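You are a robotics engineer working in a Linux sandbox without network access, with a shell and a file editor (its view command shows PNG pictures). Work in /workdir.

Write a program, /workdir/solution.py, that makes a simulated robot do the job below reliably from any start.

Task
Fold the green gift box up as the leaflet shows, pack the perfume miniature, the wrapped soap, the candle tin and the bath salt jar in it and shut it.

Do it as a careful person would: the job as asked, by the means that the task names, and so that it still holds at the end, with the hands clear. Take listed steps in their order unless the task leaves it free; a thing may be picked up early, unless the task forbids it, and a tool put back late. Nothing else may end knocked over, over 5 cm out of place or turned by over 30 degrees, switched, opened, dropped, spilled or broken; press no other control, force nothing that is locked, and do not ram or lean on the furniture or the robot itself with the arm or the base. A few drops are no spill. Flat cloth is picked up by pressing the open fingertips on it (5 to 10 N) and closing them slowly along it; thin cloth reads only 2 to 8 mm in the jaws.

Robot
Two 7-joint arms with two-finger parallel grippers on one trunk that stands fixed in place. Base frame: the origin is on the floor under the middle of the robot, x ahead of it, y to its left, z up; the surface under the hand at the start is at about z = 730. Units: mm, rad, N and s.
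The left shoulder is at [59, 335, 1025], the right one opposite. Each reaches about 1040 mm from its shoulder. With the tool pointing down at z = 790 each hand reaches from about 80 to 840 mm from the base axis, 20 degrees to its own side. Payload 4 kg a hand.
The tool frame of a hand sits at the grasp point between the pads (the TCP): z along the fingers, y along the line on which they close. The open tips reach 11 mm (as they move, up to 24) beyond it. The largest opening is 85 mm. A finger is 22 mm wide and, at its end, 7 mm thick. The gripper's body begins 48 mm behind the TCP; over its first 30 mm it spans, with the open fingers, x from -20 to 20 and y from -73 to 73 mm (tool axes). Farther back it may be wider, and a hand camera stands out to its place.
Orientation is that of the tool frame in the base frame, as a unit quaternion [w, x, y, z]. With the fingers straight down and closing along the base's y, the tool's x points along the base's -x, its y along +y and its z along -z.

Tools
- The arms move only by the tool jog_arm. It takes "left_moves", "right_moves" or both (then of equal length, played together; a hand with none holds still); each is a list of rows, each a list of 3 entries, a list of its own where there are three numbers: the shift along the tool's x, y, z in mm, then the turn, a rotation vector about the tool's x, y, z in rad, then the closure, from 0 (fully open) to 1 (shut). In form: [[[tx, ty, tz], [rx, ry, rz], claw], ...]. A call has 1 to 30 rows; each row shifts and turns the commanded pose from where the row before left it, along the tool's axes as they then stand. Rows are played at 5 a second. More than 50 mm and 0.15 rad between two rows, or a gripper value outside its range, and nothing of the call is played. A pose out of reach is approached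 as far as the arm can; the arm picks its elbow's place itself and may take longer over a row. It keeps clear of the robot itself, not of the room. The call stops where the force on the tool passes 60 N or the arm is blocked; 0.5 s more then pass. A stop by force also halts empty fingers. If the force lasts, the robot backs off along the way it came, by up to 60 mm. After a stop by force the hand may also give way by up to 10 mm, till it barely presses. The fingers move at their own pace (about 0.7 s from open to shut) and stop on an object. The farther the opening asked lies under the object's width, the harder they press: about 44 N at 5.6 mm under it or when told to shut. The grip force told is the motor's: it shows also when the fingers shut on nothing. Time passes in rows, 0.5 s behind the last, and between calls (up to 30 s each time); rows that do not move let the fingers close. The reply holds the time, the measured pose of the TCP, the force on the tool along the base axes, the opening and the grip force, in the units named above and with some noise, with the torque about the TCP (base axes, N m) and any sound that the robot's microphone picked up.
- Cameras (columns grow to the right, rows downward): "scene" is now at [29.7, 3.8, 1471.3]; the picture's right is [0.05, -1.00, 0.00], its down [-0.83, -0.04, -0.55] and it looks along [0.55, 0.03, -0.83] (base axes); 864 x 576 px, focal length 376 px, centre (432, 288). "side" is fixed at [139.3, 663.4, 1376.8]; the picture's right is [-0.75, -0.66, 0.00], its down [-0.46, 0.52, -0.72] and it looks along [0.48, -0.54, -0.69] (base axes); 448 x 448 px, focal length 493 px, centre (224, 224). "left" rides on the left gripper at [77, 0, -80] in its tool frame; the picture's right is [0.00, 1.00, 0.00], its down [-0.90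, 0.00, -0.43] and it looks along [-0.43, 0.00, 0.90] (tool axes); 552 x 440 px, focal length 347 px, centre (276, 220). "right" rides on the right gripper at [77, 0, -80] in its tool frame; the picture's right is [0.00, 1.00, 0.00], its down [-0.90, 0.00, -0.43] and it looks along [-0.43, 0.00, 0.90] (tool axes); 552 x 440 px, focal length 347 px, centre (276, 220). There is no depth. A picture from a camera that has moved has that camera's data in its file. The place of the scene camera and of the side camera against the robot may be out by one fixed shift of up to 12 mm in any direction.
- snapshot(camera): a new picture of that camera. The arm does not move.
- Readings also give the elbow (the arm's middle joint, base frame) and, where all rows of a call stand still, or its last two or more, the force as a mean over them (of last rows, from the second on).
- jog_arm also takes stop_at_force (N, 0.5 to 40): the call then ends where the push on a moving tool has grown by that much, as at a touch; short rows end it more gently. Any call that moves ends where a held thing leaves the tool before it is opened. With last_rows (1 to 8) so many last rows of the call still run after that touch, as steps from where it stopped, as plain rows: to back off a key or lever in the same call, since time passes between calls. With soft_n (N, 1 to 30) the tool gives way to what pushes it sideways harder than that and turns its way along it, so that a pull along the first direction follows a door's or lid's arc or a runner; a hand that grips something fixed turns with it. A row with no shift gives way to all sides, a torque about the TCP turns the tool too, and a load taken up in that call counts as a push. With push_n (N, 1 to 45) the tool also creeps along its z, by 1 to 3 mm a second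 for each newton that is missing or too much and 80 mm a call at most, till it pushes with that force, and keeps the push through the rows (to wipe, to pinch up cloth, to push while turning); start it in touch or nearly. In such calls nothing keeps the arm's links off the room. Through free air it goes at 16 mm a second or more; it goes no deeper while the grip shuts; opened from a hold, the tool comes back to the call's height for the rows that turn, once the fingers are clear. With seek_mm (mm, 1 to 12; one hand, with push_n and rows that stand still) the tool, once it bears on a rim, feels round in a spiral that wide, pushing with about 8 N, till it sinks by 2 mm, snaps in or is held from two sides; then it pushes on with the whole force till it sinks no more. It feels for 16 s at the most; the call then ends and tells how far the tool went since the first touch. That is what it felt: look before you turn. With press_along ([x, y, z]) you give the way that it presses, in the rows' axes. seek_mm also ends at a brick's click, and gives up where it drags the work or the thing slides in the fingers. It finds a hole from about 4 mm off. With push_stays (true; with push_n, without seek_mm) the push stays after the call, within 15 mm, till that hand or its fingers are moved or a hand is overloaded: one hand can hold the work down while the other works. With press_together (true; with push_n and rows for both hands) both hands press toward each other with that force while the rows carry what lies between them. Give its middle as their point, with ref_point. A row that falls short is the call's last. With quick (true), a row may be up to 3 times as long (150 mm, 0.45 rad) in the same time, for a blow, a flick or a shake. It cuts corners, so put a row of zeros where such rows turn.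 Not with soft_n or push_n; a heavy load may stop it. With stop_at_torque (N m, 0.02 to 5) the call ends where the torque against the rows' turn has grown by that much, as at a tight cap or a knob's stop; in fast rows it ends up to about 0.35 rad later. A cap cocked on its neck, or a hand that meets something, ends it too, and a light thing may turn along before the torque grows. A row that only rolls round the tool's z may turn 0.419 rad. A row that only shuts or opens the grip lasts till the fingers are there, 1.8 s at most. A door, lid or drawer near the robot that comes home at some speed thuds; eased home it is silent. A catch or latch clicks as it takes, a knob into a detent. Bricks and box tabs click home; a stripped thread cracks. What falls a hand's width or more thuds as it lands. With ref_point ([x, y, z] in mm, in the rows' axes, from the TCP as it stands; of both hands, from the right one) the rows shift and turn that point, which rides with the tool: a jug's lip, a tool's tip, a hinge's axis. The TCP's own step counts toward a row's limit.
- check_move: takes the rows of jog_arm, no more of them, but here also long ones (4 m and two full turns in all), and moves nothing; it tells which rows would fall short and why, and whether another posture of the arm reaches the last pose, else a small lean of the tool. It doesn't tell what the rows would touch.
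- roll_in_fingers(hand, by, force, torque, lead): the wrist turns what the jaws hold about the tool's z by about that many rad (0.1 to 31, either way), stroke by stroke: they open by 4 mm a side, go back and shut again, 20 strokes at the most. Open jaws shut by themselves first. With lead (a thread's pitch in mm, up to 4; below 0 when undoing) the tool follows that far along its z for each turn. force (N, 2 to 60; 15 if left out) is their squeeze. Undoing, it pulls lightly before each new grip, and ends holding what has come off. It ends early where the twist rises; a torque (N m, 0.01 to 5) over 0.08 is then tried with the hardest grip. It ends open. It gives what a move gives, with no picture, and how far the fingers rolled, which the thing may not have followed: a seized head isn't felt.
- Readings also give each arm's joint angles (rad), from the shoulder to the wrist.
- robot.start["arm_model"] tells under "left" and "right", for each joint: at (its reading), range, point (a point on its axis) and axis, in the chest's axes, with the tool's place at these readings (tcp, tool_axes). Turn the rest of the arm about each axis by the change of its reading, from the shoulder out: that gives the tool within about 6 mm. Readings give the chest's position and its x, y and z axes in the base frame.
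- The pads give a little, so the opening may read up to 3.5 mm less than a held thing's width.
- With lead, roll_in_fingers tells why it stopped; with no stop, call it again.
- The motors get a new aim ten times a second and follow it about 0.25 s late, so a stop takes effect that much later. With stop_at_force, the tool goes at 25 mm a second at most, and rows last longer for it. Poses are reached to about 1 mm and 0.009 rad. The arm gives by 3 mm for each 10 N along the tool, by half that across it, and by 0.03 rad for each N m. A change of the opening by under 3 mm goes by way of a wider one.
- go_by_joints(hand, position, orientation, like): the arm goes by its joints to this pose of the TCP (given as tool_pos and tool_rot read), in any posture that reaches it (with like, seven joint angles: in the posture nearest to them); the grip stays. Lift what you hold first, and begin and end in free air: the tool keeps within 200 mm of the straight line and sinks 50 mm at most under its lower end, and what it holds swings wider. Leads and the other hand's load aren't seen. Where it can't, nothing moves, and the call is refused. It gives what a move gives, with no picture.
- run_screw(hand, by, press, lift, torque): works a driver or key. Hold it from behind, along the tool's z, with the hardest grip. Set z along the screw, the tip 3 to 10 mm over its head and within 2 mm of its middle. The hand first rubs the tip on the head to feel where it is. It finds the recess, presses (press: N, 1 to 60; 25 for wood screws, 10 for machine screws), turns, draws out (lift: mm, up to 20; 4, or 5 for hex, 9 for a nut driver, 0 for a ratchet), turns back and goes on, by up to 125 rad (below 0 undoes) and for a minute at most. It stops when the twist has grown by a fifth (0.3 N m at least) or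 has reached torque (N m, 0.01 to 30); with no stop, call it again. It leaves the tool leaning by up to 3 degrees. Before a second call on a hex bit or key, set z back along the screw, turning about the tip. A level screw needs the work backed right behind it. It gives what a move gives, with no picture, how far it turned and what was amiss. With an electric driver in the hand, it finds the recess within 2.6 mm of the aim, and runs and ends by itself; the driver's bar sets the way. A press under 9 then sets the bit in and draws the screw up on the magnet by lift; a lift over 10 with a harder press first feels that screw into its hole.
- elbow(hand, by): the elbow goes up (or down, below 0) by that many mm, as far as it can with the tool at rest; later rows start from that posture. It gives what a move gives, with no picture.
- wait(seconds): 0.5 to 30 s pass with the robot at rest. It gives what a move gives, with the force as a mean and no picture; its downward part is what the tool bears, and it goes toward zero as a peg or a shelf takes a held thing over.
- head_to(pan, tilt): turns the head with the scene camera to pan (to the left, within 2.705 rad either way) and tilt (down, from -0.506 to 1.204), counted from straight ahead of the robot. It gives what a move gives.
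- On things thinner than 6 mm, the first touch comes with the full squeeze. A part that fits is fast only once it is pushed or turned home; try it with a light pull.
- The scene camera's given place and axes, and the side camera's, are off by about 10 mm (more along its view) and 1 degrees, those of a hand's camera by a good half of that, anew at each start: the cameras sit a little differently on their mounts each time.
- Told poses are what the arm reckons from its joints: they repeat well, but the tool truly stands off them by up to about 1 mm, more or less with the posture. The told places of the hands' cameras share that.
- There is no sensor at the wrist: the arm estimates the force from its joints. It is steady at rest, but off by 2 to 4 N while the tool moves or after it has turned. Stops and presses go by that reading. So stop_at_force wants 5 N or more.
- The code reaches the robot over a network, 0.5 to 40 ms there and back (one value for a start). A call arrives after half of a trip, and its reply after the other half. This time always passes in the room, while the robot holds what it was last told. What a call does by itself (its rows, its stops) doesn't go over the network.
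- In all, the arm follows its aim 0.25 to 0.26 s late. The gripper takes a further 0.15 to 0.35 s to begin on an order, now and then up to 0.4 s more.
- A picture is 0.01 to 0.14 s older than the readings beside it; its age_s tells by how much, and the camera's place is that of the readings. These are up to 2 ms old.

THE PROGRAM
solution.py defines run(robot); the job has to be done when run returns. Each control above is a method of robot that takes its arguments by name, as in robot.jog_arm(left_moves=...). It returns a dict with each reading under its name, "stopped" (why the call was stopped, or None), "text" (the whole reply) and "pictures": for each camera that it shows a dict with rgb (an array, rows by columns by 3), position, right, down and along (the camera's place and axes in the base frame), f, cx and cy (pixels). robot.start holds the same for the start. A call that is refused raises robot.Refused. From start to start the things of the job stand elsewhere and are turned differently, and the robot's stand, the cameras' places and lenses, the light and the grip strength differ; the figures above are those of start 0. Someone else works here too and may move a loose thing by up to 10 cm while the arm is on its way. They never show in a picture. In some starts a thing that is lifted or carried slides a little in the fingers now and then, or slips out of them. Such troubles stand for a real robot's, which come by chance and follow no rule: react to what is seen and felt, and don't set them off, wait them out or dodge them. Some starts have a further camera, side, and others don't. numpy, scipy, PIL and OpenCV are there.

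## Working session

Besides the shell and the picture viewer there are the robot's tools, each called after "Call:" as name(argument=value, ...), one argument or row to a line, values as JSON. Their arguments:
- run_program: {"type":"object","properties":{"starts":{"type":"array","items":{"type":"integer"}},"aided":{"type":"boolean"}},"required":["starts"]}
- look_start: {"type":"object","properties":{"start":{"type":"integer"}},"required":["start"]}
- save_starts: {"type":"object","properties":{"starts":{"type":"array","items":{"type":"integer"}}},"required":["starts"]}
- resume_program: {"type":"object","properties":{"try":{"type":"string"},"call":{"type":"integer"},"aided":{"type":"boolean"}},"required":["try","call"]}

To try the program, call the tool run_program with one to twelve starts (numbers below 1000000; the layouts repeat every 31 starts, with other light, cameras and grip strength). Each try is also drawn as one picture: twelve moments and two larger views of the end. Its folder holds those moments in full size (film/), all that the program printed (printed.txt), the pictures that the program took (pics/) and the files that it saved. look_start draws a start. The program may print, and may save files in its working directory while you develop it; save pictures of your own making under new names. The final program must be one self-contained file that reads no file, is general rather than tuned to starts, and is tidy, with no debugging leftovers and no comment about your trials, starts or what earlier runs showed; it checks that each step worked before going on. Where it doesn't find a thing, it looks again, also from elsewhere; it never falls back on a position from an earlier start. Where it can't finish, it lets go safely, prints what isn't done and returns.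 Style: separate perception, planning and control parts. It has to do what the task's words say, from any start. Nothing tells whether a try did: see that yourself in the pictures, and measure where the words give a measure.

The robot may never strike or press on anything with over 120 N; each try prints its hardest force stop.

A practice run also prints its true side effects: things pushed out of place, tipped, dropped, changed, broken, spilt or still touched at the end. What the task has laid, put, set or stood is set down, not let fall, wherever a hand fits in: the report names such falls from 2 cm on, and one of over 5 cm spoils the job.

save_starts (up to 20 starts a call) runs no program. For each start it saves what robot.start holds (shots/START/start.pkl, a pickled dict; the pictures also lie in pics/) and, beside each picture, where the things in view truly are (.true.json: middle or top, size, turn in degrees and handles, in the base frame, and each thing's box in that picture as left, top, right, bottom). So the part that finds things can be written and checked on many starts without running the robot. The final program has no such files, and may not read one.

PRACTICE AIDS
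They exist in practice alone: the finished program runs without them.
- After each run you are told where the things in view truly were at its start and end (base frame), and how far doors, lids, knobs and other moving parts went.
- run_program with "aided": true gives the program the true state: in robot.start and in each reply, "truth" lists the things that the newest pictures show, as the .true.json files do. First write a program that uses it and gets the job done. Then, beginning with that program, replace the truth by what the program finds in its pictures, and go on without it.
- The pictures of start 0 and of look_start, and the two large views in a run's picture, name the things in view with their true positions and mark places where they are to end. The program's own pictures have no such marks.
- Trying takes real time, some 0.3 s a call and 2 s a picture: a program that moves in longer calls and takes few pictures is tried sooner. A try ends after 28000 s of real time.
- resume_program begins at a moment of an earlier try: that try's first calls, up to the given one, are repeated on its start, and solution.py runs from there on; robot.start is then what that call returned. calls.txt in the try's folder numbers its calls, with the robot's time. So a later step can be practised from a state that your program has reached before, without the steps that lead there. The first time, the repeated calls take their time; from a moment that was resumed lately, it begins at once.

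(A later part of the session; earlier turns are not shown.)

View /workdir/runs/080_start1024/film.png

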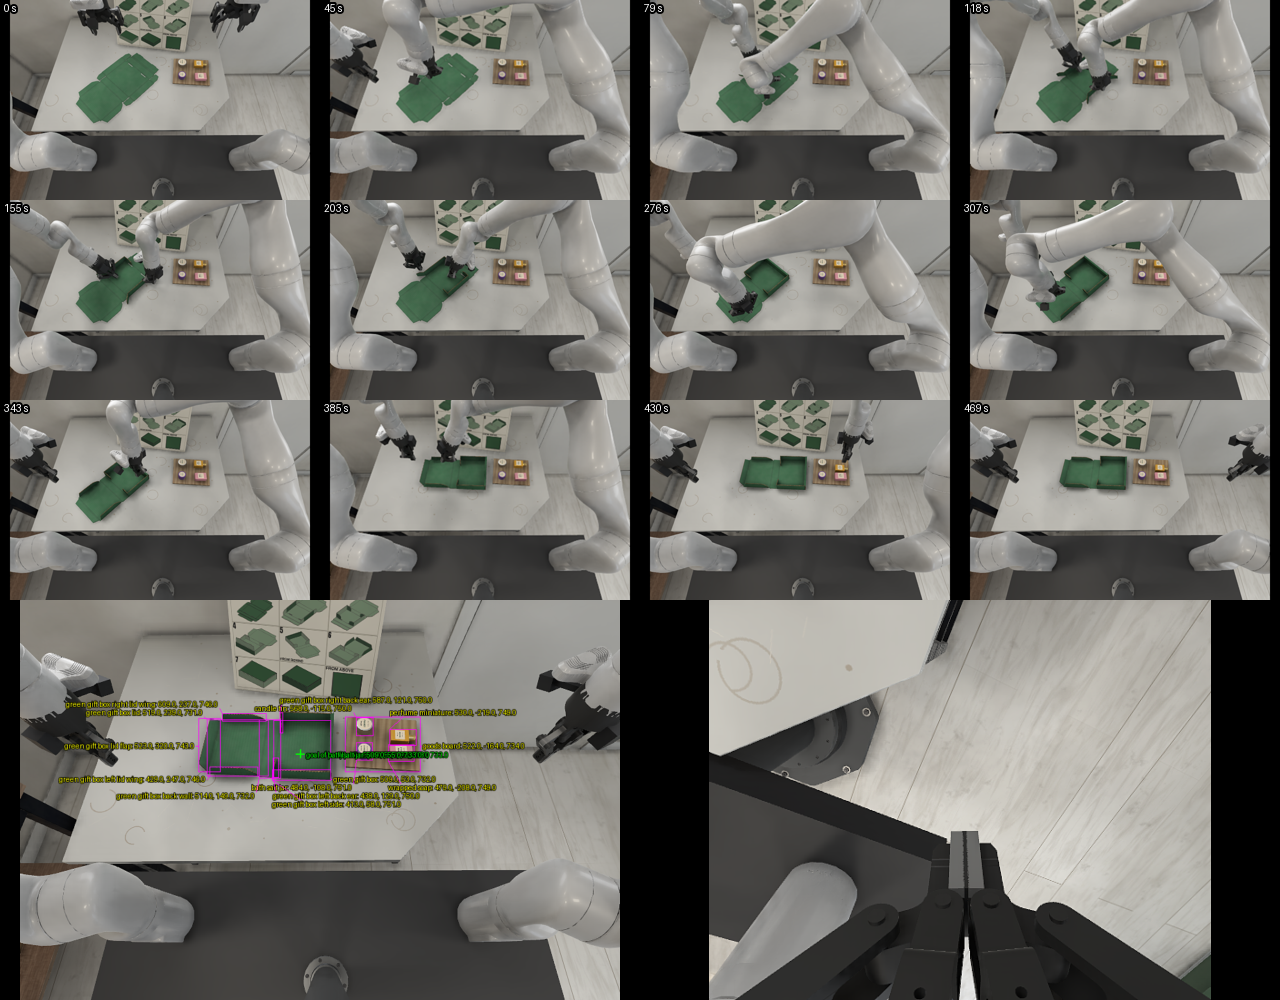

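```bash
cd /workdir && cat src/p0_head.py src/p1_model.py
```

```text
"""Fold the green gift box, pack the four goods in it and shut it.

Parts: model (the card blank and the goods), perception (cameras), planning (reach, clearance,
where to put the box and the hands), control (arm motions) and the job (steps and their checks).
Units are mm, N and degrees unless a name says otherwise.
"""
import itertools
from collections import Counter
from contextlib import suppress
from dataclasses import dataclass

import cv2
import numpy as np
from scipy.sparse import csr_matrix
from scipy.sparse.csgraph import dijkstra
from scipy.spatial import ConvexHull, cKDTree
from scipy.spatial.transform import Rotation

TABLE_Z = 730.0
HANDS = ("left", "right")
UP = np.array([0.0, 0.0, 1.0])


class Trouble(Exception):
    """A step did not go as it should."""


def vec(*values):
    return np.array(values, float)


def unit(v):
    v = np.asarray(v, float)
    return v / np.maximum(np.linalg.norm(v, axis=-1, keepdims=True), 1e-9)


def turn(axis, degrees):
    return Rotation.from_rotvec(unit(axis) * np.radians(degrees)).as_matrix()


def heading(degrees):
    """Level unit vector at an angle from the x axis."""
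    a = np.radians(degrees)
    return np.stack([np.cos(a), np.sin(a), np.zeros_like(a)], -1)


def bearing(v):
    v = np.asarray(v, float)
    return np.degrees(np.arctan2(v[..., 1], v[..., 0]))


def wrap(degrees, period=360.0):
    return (degrees + period / 2) % period - period / 2


def other(hand):
    return "right" if hand == "left" else "left"


def frame(pose):
    """Origin on the table and axes of a pose (x, y, yaw), or of an array of poses."""
    pose = np.asarray(pose, float)
    x, y = heading(pose[..., 2]), heading(pose[..., 2] + 90)
    origin = np.concatenate([pose[..., :2], np.full(pose.shape[:-1] + (1,), TABLE_Z)], -1)
    return origin, np.stack([x, y, np.broadcast_to(UP, x.shape)], -1)


def to_base(pose, points):
    origin, axes = frame(pose)
    return origin + np.asarray(points, float) @ axes.T


def to_local(pose, points):
    origin, axes = frame(pose)
    return (np.asarray(points, float) - origin) @ axes


def hull_distance(outline, points):
    """How far the points lie outside the convex hull of the outline, seen from above."""
    planes = ConvexHull(outline[:, :2]).equations
    return (points[..., :2] @ planes[:, :2].T + planes[:, 2]).max(-1)


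# ======================================================================================
# Model. Box frame: origin on the table under the floor's middle, +y toward the lid.
# ======================================================================================

CARD = 3.0


def _mirrored(half):
    return list(half) + [(-x, y) for x, y in reversed(half)]


def _panels():
    """name: (parent, point on the hinge, way from the hinge into the panel, flat outline)"""
    panels = {
        "floor": (None, None, None, _mirrored([(96.5, -76.5), (96.5, 76.5)])),
        "front wall": ("floor", (0, -76.5), (0, -1), _mirrored([(98, -114.5), (98, -76.5)])),
        "wall top": ("front wall", (0, -114.5), (0, -1), _mirrored([(98, -121.5), (98, -114.5)])),
        "inner wall": ("wall top", (0, -121.5), (0, -1), _mirrored(
            [(36, -158), (37, -161), (71, -161), (72, -158), (91, -158), (94, -121.5)])),
        "back wall": ("floor", (0, 76.5), (0, 1), _mirrored([(96.5, 76.5), (96.5, 114.5)])),
        "lid": ("back wall", (0, 114.5), (0, 1), _mirrored([(92.7, 114.5), (92.7, 258.6)])),
        "flap": ("lid", (0, 257.7), (0, 1), _mirrored([(87.4, 257.7), (75.7, 288.1)])),
    }
    for name, s in (("left", -1), ("right", 1)):
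        def sided(outline):
            return [(s * x, y) for x, y in outline]
        panels[name + " side"] = ("floor", (s * 96.5, 0), (s, 0), sided(
            [(96.5, -73.3), (134.8, -73.3), (134.8, 73.3), (96.5, 73.3)]))
        panels[name + " front ear"] = (name + " side", (0, -73.3), (0, -1), sided(
            [(99.3, -73.3), (99.3, -122.5), (123, -122.5), (132.9, -103), (132.9, -73.3)]))
        panels[name + " back ear"] = (name + " side", (0, 73.3), (0, 1), sided(
            [(99.3, 73.3), (132.9, 73.3), (132.9, 99.4), (123, 118.9), (99.3, 118.9)]))
        panels[name + " wing"] = ("lid", (s * 92, 0), (s, 0), sided(
            [(92, 120.8), (103.3, 125.6), (112.7, 136), (122.1, 154), (122.1, 240.1), (92, 251.9)]))
    return panels


PANELS = _panels()
FRONT_STRIP = ("front wall", "wall top", "inner wall")
ROLLING = FRONT_STRIP + ("back wall", "lid")    # hinges that fold in a chain
TABS = 2        # each clicks as it drops into its slot
ROLLED = 75.0   # the front wall stays steeper than this only when the inner wall is down behind it


def carried_by(names):
    """Some panels, and all that hang on them."""
    names = list(names)
    for name, (parent, *_) in PANELS.items():
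        if parent in names and name not in names:
            names.append(name)
    return names


def panel_frames(angles):
    """For each panel the turn and shift that take flat points (z from mid-card) to the box frame."""
    frames = {}
    for name, (parent, hinge, way, _) in PANELS.items():
        if parent is None:
            frames[name] = np.eye(3), UP * CARD / 2
            continue
        rot, shift = frames[parent]
        fold = turn(np.cross(vec(*way, 0), UP), angles.get(name, 0.0))
        hinge = vec(*hinge, 0)
        frames[name] = rot @ fold, shift + rot @ (hinge - fold @ hinge)
    return frames


class Blank:
    """The flat card: which panel lies where, and points along the panels' edges."""

    NAMES = list(PANELS)
    CORNER, SCALE = vec(-140, -170), 2.0

    def __init__(self):
        self.map = np.full((940, 560), -1, np.int16)
        for index, name in enumerate(self.NAMES):
            outline = (np.array(PANELS[name][3]) - self.CORNER) * self.SCALE - 0.5
            cv2.fillPoly(self.map, [np.round(outline * 8).astype(np.int32)], index, shift=3)
        owner, points, normals = [], [], []
        for index, name in enumerate(self.NAMES):
            outline = np.array(PANELS[name][3], float)
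            following = np.roll(outline, -1, 0)
            spin = np.sign(np.sum(outline[:, 0] * following[:, 1] - outline[:, 1] * following[:, 0]))
            for a, b in zip(outline, following):
                length = np.linalg.norm(b - a)
                if length > 8:
                    for s in np.linspace(3, length - 3, int(length / 4)):
                        owner.append(index)
                        points.append([*(a + (b - a) * s / length), 0])
                        normals.append(spin * vec(b[1] - a[1], a[0] - b[0], 0) / length)
        self.owner, self.points, self.normals = np.array(owner), np.array(points), np.array(normals)
        self.is_cut = self.panel_at(self.points + self.normals * 0.9) < 0

    def owned_by(self, panels):
        return np.isin(self.owner, [self.NAMES.index(name) for name in panels or self.NAMES])

    def panel_at(self, flat):
        col, row = np.floor((flat[..., :2] - self.CORNER) * self.SCALE).astype(int).T
        inside = (col >= 0) & (col < self.map.shape[1]) & (row >= 0) & (row < self.map.shape[0])
        return np.where(inside, self.map[row * inside, col * inside], -1)

    def placed(self, pose, angles):
        """Turns and shifts of all panels in the base frame, in the order of NAMES."""
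        origin, axes = frame(pose)
        frames = panel_frames(angles)
        return (np.array([axes @ frames[n][0] for n in self.NAMES]),
                np.array([origin + axes @ frames[n][1] for n in self.NAMES]))

    def edges(self, pose, angles):
        rots, shifts = self.placed(pose, angles)
        return np.einsum("nij,nj->ni", rots[self.owner], self.points) + shifts[self.owner]

    def first_hit(self, rots, shifts, eye, rays):
        """Distance along each ray to the nearest panel (inf where there is none)."""
        nearest = np.full(len(rays), np.inf)
        for index, (rot, shift) in enumerate(zip(rots, shifts)):
            start, way = (eye - shift) @ rot, rays @ rot
            slope = np.where(np.abs(way[:, 2]) < 1e-6, 1e-6, way[:, 2])
            for face in (-CARD / 2, CARD / 2):
                far = (face - start[2]) / slope
                hit = (far > 0) & (self.panel_at(start + way * far[:, None]) == index)
                nearest = np.where(hit, np.minimum(nearest, far), nearest)
        return nearest


BLANK = Blank()

# Colours as ((red - green) / red, (red - blue) / red) with the table taken as neutral.
CREAM, WOOD = (0.04, 0.125), (0.15, 0.31)


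@dataclass(frozen=True)
class Good:
    """One thing to pack. Its frame lies under the middle of its label, +y along its length."""
    name: str
    size: tuple     # width, length and height of the body
    label: tuple    # width and length of the cream label on top
    colour: tuple   # of the top round the label
    is_round: bool
    slot: tuple     # its place in the box
    cap: float = 0  # how far a cap stands out at one end

    @property
    def outline(self):
        """Size of the space to keep the fingers out of."""
        return self.size[0], self.size[1] + 2 * self.cap, 40


GOODS = (
    Good("perfume miniature", (40, 48, 22), (31, 27), (0.25, 0.71), False, (-42, 28), 19),
    Good("wrapped soap", (42, 62, 22), (32, 30), (0.29, 0.23), False, (42, 28)),
    Good("candle tin", (47, 47, 25), (40, 40), (0.0, 0.0), True, (-45, -27)),
    Good("bath salt jar", (41, 41, 26), (33, 33), (0.28, -0.3), True, (47, -27)),
)
BOARD = (170.0, 200.0, 8.0)
LEAFLET = (420.0, 193.0, 265.0)
LEAFLET_SLOPE = 0.7     # how far its face recedes for each mm of height
DRAWING_PITCH, DRAWING_ROWS = 136.0, (45.0, 117.0, 188.0)

TIP = 24.0      # shut fingertips beyond the grasp point
WRIST = 309.5   # wrist's middle behind the grasp point
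CAMERA_PLACE, CAMERA_VIEW = vec(77, 0, -80 - TIP), vec(-0.43, 0, 0.9)     # from the shut fingertips


def hand_balls(opening=0.0):
    """Balls (x, y, z, radius) in the tool frame that wrap a hand up to its wrist."""
    balls = [(0, 0, -90, 42), (0, 0, -130, 44), (0, 0, -175, 46), (0, 0, -220, 46), (0, 0, -265, 46),
             (0, 0, -WRIST, 50), (-40, 0, -103, 21)]
    for s in (-1, 1):
        balls += [(0, s * (opening / 2 + 3), 14, 11), (0, s * (opening / 2 + 3), -3, 13),
                  (0, s * (opening / 2 + 4), -24, 20), (0, s * (22 + opening / 4), -46, 22),
                  (0, s * (42 + opening / 8), -63, 22), (82, s * 24, -99, 23)]
    return np.array(balls, float)
```

```bash
cd /workdir && cat src/p2_percept.py
```

```text
# ======================================================================================
# Perception
# ======================================================================================

class Camera:
    """What is learnt about one camera: its colour cast and the error of its told place."""

    def __init__(self, name):
        self.name = name
        self.gains = None
        self.mount = np.zeros(6)    # shift (mm) and turn (degrees) in the camera's own axes
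        self.spread = vec(12, 12, 15, 1.2, 1.2, 1.2) if name == "scene" else vec(7, 7, 7, 0.8, 0.8, 0.8)

    def balance(self, rgb):
        """Take the white table, the largest bright area, as neutral."""
        pixels = rgb[::3, ::3].reshape(-1, 3) + 1.0
        pixels = pixels[(pixels[:, 1] < 1.4 * pixels[:, 0]) & (pixels.max(1) < 254)]
        pixels = pixels[pixels.sum(1) >= np.percentile(pixels.sum(1), 60)]
        self.gains = np.median(pixels[:, 1:2] / pixels, 0)


class View:
    """One picture, with the balls of the robot that may hide things in it."""

    def __init__(self, camera, picture, balls):
        self.camera, self.balls = camera, balls
        if camera.gains is None:
            camera.balance(picture["rgb"])
        self.rgb = (picture["rgb"] * camera.gains).astype(np.float32)
        self.told_eye = np.array(picture["position"], float)
        told = np.stack([picture["right"], picture["down"], picture["along"]], 1)
        self.told_axes = Rotation.from_matrix(told).as_matrix()
        self.f, self.centre = picture["f"], vec(picture["cx"], picture["cy"]) - 0.5
        self.size = vec(*self.rgb.shape[1::-1])
        self.green = self.rgb[..., 1] - self.rgb[..., 0]
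        self.light = self.rgb[..., 1] + self.rgb[..., 0] + 16

    def place(self, mount=None):
        mount = self.camera.mount if mount is None else mount
        return (self.told_eye + self.told_axes @ mount[:3],
                self.told_axes @ Rotation.from_rotvec(np.radians(mount[3:])).as_matrix())

    def project(self, points, mount=None):
        eye, axes = self.place(mount)
        local = (points - eye) @ axes
        return self.centre + self.f * local[..., :2] / np.maximum(local[..., 2:], 1.0)

    def rays(self, pixels):
        flat = (pixels - self.centre) / self.f
        return unit(np.concatenate([flat, np.ones_like(flat[..., :1])], -1)) @ self.place()[1].T

    def on_level(self, pixels, z):
        eye, rays = self.place()[0], self.rays(pixels)
        return eye + rays * (z - eye[2]) / np.minimum(rays[..., 2:], -1e-3)

    def shows(self, points, margin=4):
        """Whether points lie in the picture and are not hidden by the robot."""
        pixels, eye = self.project(points), self.place()[0]
        seen = np.all((pixels > margin) & (pixels < self.size - 1 - margin), -1)
        reach, rays = np.linalg.norm(points - eye, axis=-1), unit(points - eye)
        for *middle, radius in self.balls:
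            offset = middle - eye
            span = offset @ offset
            if span > (radius + 12) ** 2:
                along = rays @ offset
                seen &= (along < 0) | (along > reach) | (span - along ** 2 > (radius + 3) ** 2)
        return seen

    def sample(self, image, pixels):
        grid = pixels.reshape(-1, pixels.shape[-2], 2).astype(np.float32)
        values = cv2.remap(image, grid, None, cv2.INTER_LINEAR, borderMode=cv2.BORDER_REPLICATE)
        return values.reshape(pixels.shape[:-1] + image.shape[2:])

    def from_above(self, middle, half, step, z):
        """The picture laid on a level plane: colours, where they are valid, and each cell's place."""
        ticks = np.arange(-half, half + step / 2, step)
        x, y = np.meshgrid(middle[0] + ticks, middle[1] + ticks)
        points = np.stack([x, y, np.full_like(x, z)], -1)
        return self.sample(self.rgb, self.project(points)), self.shows(points, 0), points


def greenness(rgb):
    """About 1 on the card and 0 on everything that is not green."""
    red, green, blue = np.moveaxis(rgb, -1, 0)
    return np.clip((green - np.maximum(red, blue - 3)) / (green + 12) / 0.1 - 0.6, 0, 1)


def likeness(rgb, colour, tolerance):
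    """1 where the hue is that of the colour, falling to 0 at the tolerance."""
    red = rgb[..., :1] + 4
    miss = np.linalg.norm((rgb[..., :1] - rgb[..., 1:]) / red - colour, axis=-1)
    return np.clip(2 - 2 * miss / tolerance, 0, 1) * (rgb.max(-1) > 45)


def patch(size, yaw, step, half, is_round=False):
    """Picture (0..1) of a centred rectangle or disc."""
    ticks = np.arange(-half, half + 1) * step
    cells = np.stack([*np.meshgrid(ticks, ticks), np.zeros((len(ticks),) * 2)], -1)
    x, y = cells @ heading(yaw), cells @ heading(yaw + 90)
    outside = np.hypot(x, y) - size[0] / 2 if is_round else np.maximum(abs(x) - size[0] / 2, abs(y) - size[1] / 2)
    return np.clip(0.5 - outside / step, 0, 1)


def match(image, valid, template):
    """How well a 0..1 image fits a signed template at each cell, from -1 to 1."""
    signed = np.where(valid, 2 * image - 1, 0).astype(np.float32)
    kernel = (template / np.abs(template).sum()).astype(np.float32)
    return cv2.filter2D(signed, -1, kernel, borderType=cv2.BORDER_CONSTANT)


def best_of(yaws, scores_at, points):
    """(score, pose) of the best cell at the best yaw."""
    found = []
    for yaw in yaws:
        scores = scores_at(yaw)
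        cell = np.unravel_index(np.argmax(scores), scores.shape)
        found.append((float(scores[cell]), vec(*points[cell][:2], yaw)))
    return max(found, key=lambda f: f[0])


def find_board(view):
    """(score, pose) of the wooden board, with the goods on it counted as part of it."""
    step = 4.0
    rgb, valid, points = view.from_above(vec(600, 0), 600, step, TABLE_Z + BOARD[2])
    wood = likeness(rgb, WOOD, 0.2)
    laden = np.max([wood] + [likeness(rgb, good.colour, 0.3) for good in GOODS if any(good.colour)], 0)
    table = likeness(rgb, (0, 0), 0.15) * (rgb[..., 1] > 0.6 * np.percentile(rgb[valid][:, 1], 75))

    def scores_at(yaw):
        board = patch(BOARD, yaw, step, 42)
        around = patch(np.add(BOARD, 40), yaw, step, 42) - board
        return (match(laden, valid, board) + (match(table, valid, around) - match(wood, valid, around)) / 2) / 2
    return best_of(np.arange(0, 180, 4), scores_at, points)


def find_leaflet(view):
    """(score, pose) of the leaflet, from the grid of its green drawings."""
    green = greenness(view.rgb)
    _, _, stats, middles = cv2.connectedComponentsWithStats((green > 0.5).astype(np.uint8))
    blobs = view.on_level(middles[1:][stats[1:, cv2.CC_STAT_AREA] > 40], TABLE_Z + DRAWING_ROWS[0])

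    def on_face(columns, heights):
        return [(c * DRAWING_PITCH, z * LEAFLET_SLOPE - LEAFLET[1] / 2, z) for c in columns for z in heights]
    drawn = on_face((-1, 0, 1), DRAWING_ROWS + DRAWING_ROWS[:1])
    bare = on_face((-2, -0.5, 0.5, 2), DRAWING_ROWS) + on_face((-1, 0, 1), (-5, 80))
    found = [(0.0, None)]
    for (a, b), column in itertools.product(itertools.permutations(blobs, 2), (-0.5, 0.5)):
        if abs(np.linalg.norm(b - a) - DRAWING_PITCH) < 25:
            yaw = bearing(b - a)
            middle = (a + b) / 2 - frame((0, 0, yaw))[1] @ on_face([column], DRAWING_ROWS[:1])[0]
            pose = vec(*middle[:2], yaw)
            if to_local(pose, view.place()[0])[1] < 0:
                good, bad = (view.sample(green, view.project(to_base(pose, p))).mean() for p in (drawn, bare))
                found.append((good - bad, pose))
    return max(found, key=lambda f: f[0])


def find_table(view, seeds, blank):
    """Points of bare table: the even, neutral areas that lie among the seeds or touch the blank."""
    step = 4.0
    rgb, valid, points = view.from_above(vec(600, 100), 500, step, TABLE_Z)
    rgb = cv2.medianBlur(np.ascontiguousarray(rgb), 5)
    light = np.log(cv2.GaussianBlur(rgb.mean(-1), (0, 0), 1.0) + 1)
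    slope = np.hypot(*np.gradient(light))
    even = valid & (slope < 0.006) & (likeness(rgb, (0, 0), 0.12) > 0.5)
    even = cv2.erode(even.astype(np.uint8), np.ones((3, 3), np.uint8))
    _, labels = cv2.connectedComponents(even, connectivity=4)
    outside = hull_distance(seeds, points)
    inner = (outside < -25) & (even > 0)
    usual = np.median(light[inner])
    inner |= (hull_distance(blank, points) < 12) & (even > 0)
    chosen = np.isin(labels, labels[inner & (light > usual - 0.08)]) & (light > usual - 0.15)
    return points[chosen & (outside < 220)]


def find_good(view, good, middle, half, foot_z, step=1.0):
    """(score, pose) of a good standing on a level at foot_z, by its label and the colour round it."""
    rgb, valid, points = view.from_above(middle, half + 35, step, foot_z + good.size[2])
    pale, cream = likeness(rgb, np.divide(CREAM, 2), 0.2), likeness(rgb, CREAM, 0.13)
    colour = likeness(rgb, good.colour, 0.25 if any(good.colour) else 0.13) * (1 - cream)

    def scores_at(yaw):
        label, top, halo = (patch(size, yaw, step, int(42 / step), good.is_round)
                            for size in (good.label, good.size, np.add(good.size, 10)))
        scores = (match(pale if any(good.colour) else cream, valid, label) + match(colour, valid, top - label)) / 2
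        if not any(good.colour):    # in strong light bare metal and label look alike
            scores = np.maximum(scores, np.minimum(match(pale, valid, top), -match(pale, valid, halo - top)))
        return scores - 1 + match(np.ones_like(pale), valid, top)
    return best_of([0] if good.is_round else np.arange(0, 180, 3 * step), scores_at, points)


def search_box(view, angles):
    """(score, pose) of the box, roughly, by its green shape."""
    step, size, middle = 4.0, 90, vec(550, 80)
    rgb, valid, points = view.from_above(middle, 650, step, TABLE_Z + CARD)
    green, eye = greenness(rgb), view.place()[0]

    def scores_at(yaw):
        shape = np.zeros((2 * size + 1,) * 2, np.uint8)
        for name, rot, shift in zip(BLANK.NAMES, *BLANK.placed(vec(*middle[:2], yaw), angles)):
            corners = np.array(PANELS[name][3]) @ rot[:, :2].T + shift
            corners = eye + (corners - eye) * (TABLE_Z + CARD - eye[2]) / (corners[:, 2:] - eye[2])
            cells = (corners[:, :2] - middle[:2]) / step + size
            cv2.fillPoly(shape, [np.round(cells).astype(np.int32)], 1)
        ring = cv2.dilate(shape, np.ones((13, 13), np.uint8)) - shape
        return match(green, valid, shape / shape.sum() - ring / ring.sum())
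    return best_of(np.arange(-180, 180, 5), scores_at, points)


class Outline:
    """The points of the model at which a view should show green end."""

    def __init__(self, view, pose, angles, panels=None):
        self.view = view
        rots, shifts = BLANK.placed(pose, angles)
        eye = view.place()[0]
        rot, shift = rots[BLANK.owner], shifts[BLANK.owner]
        middle = np.einsum("nij,nj->ni", rot, BLANK.points) + shift
        outward = np.einsum("nij,nj->ni", rot, BLANK.normals)
        facing = np.sum(unit(eye - middle) * rot[:, :, 2], 1)
        face = np.sign(facing)[:, None] * CARD / 2
        points = middle + face * rot[:, :, 2]
        pixels = view.project(points)
        along = unit(view.project(points + np.cross(outward, rot[:, :, 2])) - pixels)
        normals = along[:, ::-1] * [1, -1]
        beyond = points + outward - face * rot[:, :, 2] * (np.sum(outward * (eye - middle), 1) > 0)[:, None]
        normals *= np.sign(np.sum(normals * (view.project(beyond) - pixels), 1))[:, None]
        reach = np.linalg.norm(points - eye, axis=1)
        rim = np.sum(normals * (view.project(middle - face * rot[:, :, 2]) - pixels), 1)
        inner = BLANK.first_hit(rots, shifts, eye, view.rays(pixels - 2 * normals))
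        own = BLANK.first_hit(rots, shifts, eye, unit(points - outward - eye))
        behind = [BLANK.first_hit(rots, shifts, eye, view.rays(pixels + (np.maximum(rim, 0)[:, None] + d) * normals))
                  for d in (2, 4)]
        shows_end = np.isinf(behind).all(0) & (np.abs(facing) > 0.12) & (BLANK.is_cut | (rim < 0.3))
        shows_rim = BLANK.is_cut & (rim > 2.0) & (behind[0] > reach + 6)
        keep = (view.shows(points) & (own > reach - 3) & np.isfinite(inner) & (shows_end | shows_rim)
                & BLANK.owned_by(panels))
        self.kept, self.owner, self.flat = keep, BLANK.owner[keep], (BLANK.points + face * UP)[keep]
        self.pixels, self.normals, self.scale = pixels[keep], normals[keep], reach[keep] / view.f

    def measure(self, span):
        """Look within span (mm) across each point for the end of green; set `targets` and `found`."""
        self.found, self.targets = np.zeros(len(self.pixels), bool), self.pixels
        if not len(self.pixels):
            return self
        limit = np.maximum(span / self.scale, 1.5)
        steps = np.arange(-np.ceil(limit.max()) - 3, np.ceil(limit.max()) + 3.1, 0.5)
        line = self.pixels[:, None] + steps[None, :, None] * self.normals[:, None]
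        beside = (self.normals[:, ::-1] * [1, -1])[:, None] * 1.5
        green, light = (sum(self.view.sample(image, line + k * beside) for k in (-1, 0, 1))
                        for image in (self.view.green, self.view.light))
        drop = green[:, :-4] - green[:, 4:]
        hue = green / light
        inside, outside, offsets = hue[:, :-10], hue[:, 10:], steps[5:-5]
        fit = (inside > 0.13) & (outside < 0.62 * inside) & (np.abs(offsets) <= limit[:, None])
        merit = np.where(fit, drop[:, 3:-3] * (1 - 0.4 * (offsets / limit[:, None]) ** 2), 0)
        best = np.argmax(merit, 1)
        rows = np.arange(len(best))
        around = np.maximum(drop[rows[:, None], best[:, None] + np.arange(7)], 0)
        around = np.maximum(around - 0.4 * around[:, 3:4], 0)
        offset = offsets[best] + 0.5 * (around @ np.arange(-3, 4)) / np.maximum(around.sum(1), 1e-6)
        self.found = merit[rows, best] > 12
        self.targets = self.pixels + offset[:, None] * self.normals
        return self

    def misses(self, rots, shifts, mount=None):
        """Distances (pixels) from the found edges to the model's."""
        points = np.einsum("nij,nj->ni", rots[self.owner], self.flat) + shifts[self.owner]
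        return np.sum((self.view.project(points, mount) - self.targets) * self.normals, 1)[self.found]


def fit_box(views, pose, angles, free=(), cameras=(), panels=None, spans=(8, 4, 2, 1.5)):
    """Refine the pose, the hinges named in `free` and the mounts of `cameras` on the edges in the views."""
    pose, angles = np.array(pose, float), dict(angles)
    start = np.concatenate([pose, [angles.get(n, 0.0) for n in free], np.zeros(6 * len(cameras))])
    spread = np.concatenate([[40, 40, 20], np.full(len(free), 12.0)] + [c.spread for c in cameras])

    def unpack(x):
        mounts = dict(zip(cameras, x[3 + len(free):].reshape(-1, 6)))
        return x[:3], {**angles, **dict(zip(free, x[3:]))}, mounts

    def residuals(x):
        at, folds, mounts = unpack(x)
        rots, shifts = BLANK.placed(at, folds)
        return np.concatenate([o.misses(rots, shifts, mounts.get(o.view.camera)) for o in outlines])

    x = np.concatenate([start[:3 + len(free)]] + [c.mount for c in cameras])
    for span in spans:
        outlines = [Outline(view, pose, angles, panels).measure(span) for view in views]
        width = np.concatenate([np.maximum(span / 3 / o.scale[o.found], 0.5) for o in outlines])
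        if len(width) < 20:
            break
        miss = residuals(x)
        slopes = np.stack([(residuals(x + step) - miss) / 0.02 for step in np.eye(len(x)) * 0.02], 1)
        change = np.zeros(len(x))
        for _ in range(8):
            weight = 1 / (1 + ((miss + slopes @ change) / width) ** 2) / 2
            normal = slopes.T @ (slopes * weight[:, None]) + np.diag(spread ** -2.0)
            change = -np.linalg.solve(normal, slopes.T @ (weight * miss) + (x - start) / spread ** 2)
        x = x + change
        pose, angles, mounts = unpack(x)
        for camera, mount in mounts.items():
            camera.mount = mount
    return pose, angles, [Outline(view, pose, angles).measure(1.5) for view in views]


def agreement(outlines, panels=None):
    """How many of the expected edge points were found, and how many were expected."""
    found = np.concatenate([o.found[BLANK.owned_by(panels)[o.kept]] for o in outlines])
    return int(found.sum()), len(found)


def fits(outlines, panels=None, part=0.6):
    found, expected = agreement(outlines, panels)
    return found >= part * expected


def merit(outlines):
    found, expected = agreement(outlines)
    return found - 0.8 * (expected - found)


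def scan_hinges(views, pose, angles, names, values, span):
    """The best of several settings of some hinges."""
    return max(({**angles, **dict(zip(names, value))} for value in values),
               key=lambda setting: merit([Outline(view, pose, setting).measure(span) for view in views]))


def search_hinges(views, pose, angles, moved):
    """(pose, angles, outlines) when the hinges in `moved` may stand at any angle."""
    still = [name for name in PANELS if name not in carried_by(moved)]
    pose = fit_box(views, pose, angles, panels=still, spans=(16, 10, 6, 3, 2))[0]
    chain = [name for name in moved if name in ROLLING]
    if chain:
        folds = itertools.product((0, 12, 24, 36, 50, 68, 90), *[(0, 48, 90)] * (len(chain) - 1))
        angles = scan_hinges(views, pose, angles, chain, folds, 8)
    for name in moved:
        near = angles.get(name, 0)
        values = near + np.arange(-24, 25, 3) if chain else np.arange(-48 if "ear" in name else 0, 140, 4)
        angles = scan_hinges(views, pose, angles, [name], sorted(values[:, None], key=lambda v: abs(v - near)), 3)
    return fit_box(views, pose, angles, moved, spans=(4, 2, 1.5))


class Box:
    """What is known of the box: its pose and the angles of its hinges."""

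    def __init__(self):
        self.pose, self.angles, self.unseen = None, {}, []

    def height(self):
        return BLANK.edges(self.pose, self.angles)[:, 2].max() - TABLE_Z

    def track(self, views, moved=()):
        """Follow the box in new views, with the hinges in `moved` free; tells whether it fits them."""
        result = fit_box(views, self.pose, self.angles, moved, spans=(10, 6, 3, 2, 1.5))
        if not all(fits(result[2], panels, 0.7) for panels in [None] + [[name] for name in moved]):
            result = max(result, search_hinges(views, self.pose, self.angles, moved), key=lambda r: merit(r[2]))
        if not fits(result[2]) or agreement(result[2])[0] < 40:
            return False
        self.pose, self.angles, outlines = result
        if self.angles.get("front wall", 0) > ROLLED:
            self.angles.update(dict.fromkeys(FRONT_STRIP, 90))
        self.unseen = [name for name in moved if agreement(outlines, carried_by([name]))[0] < 7]
        return True
```

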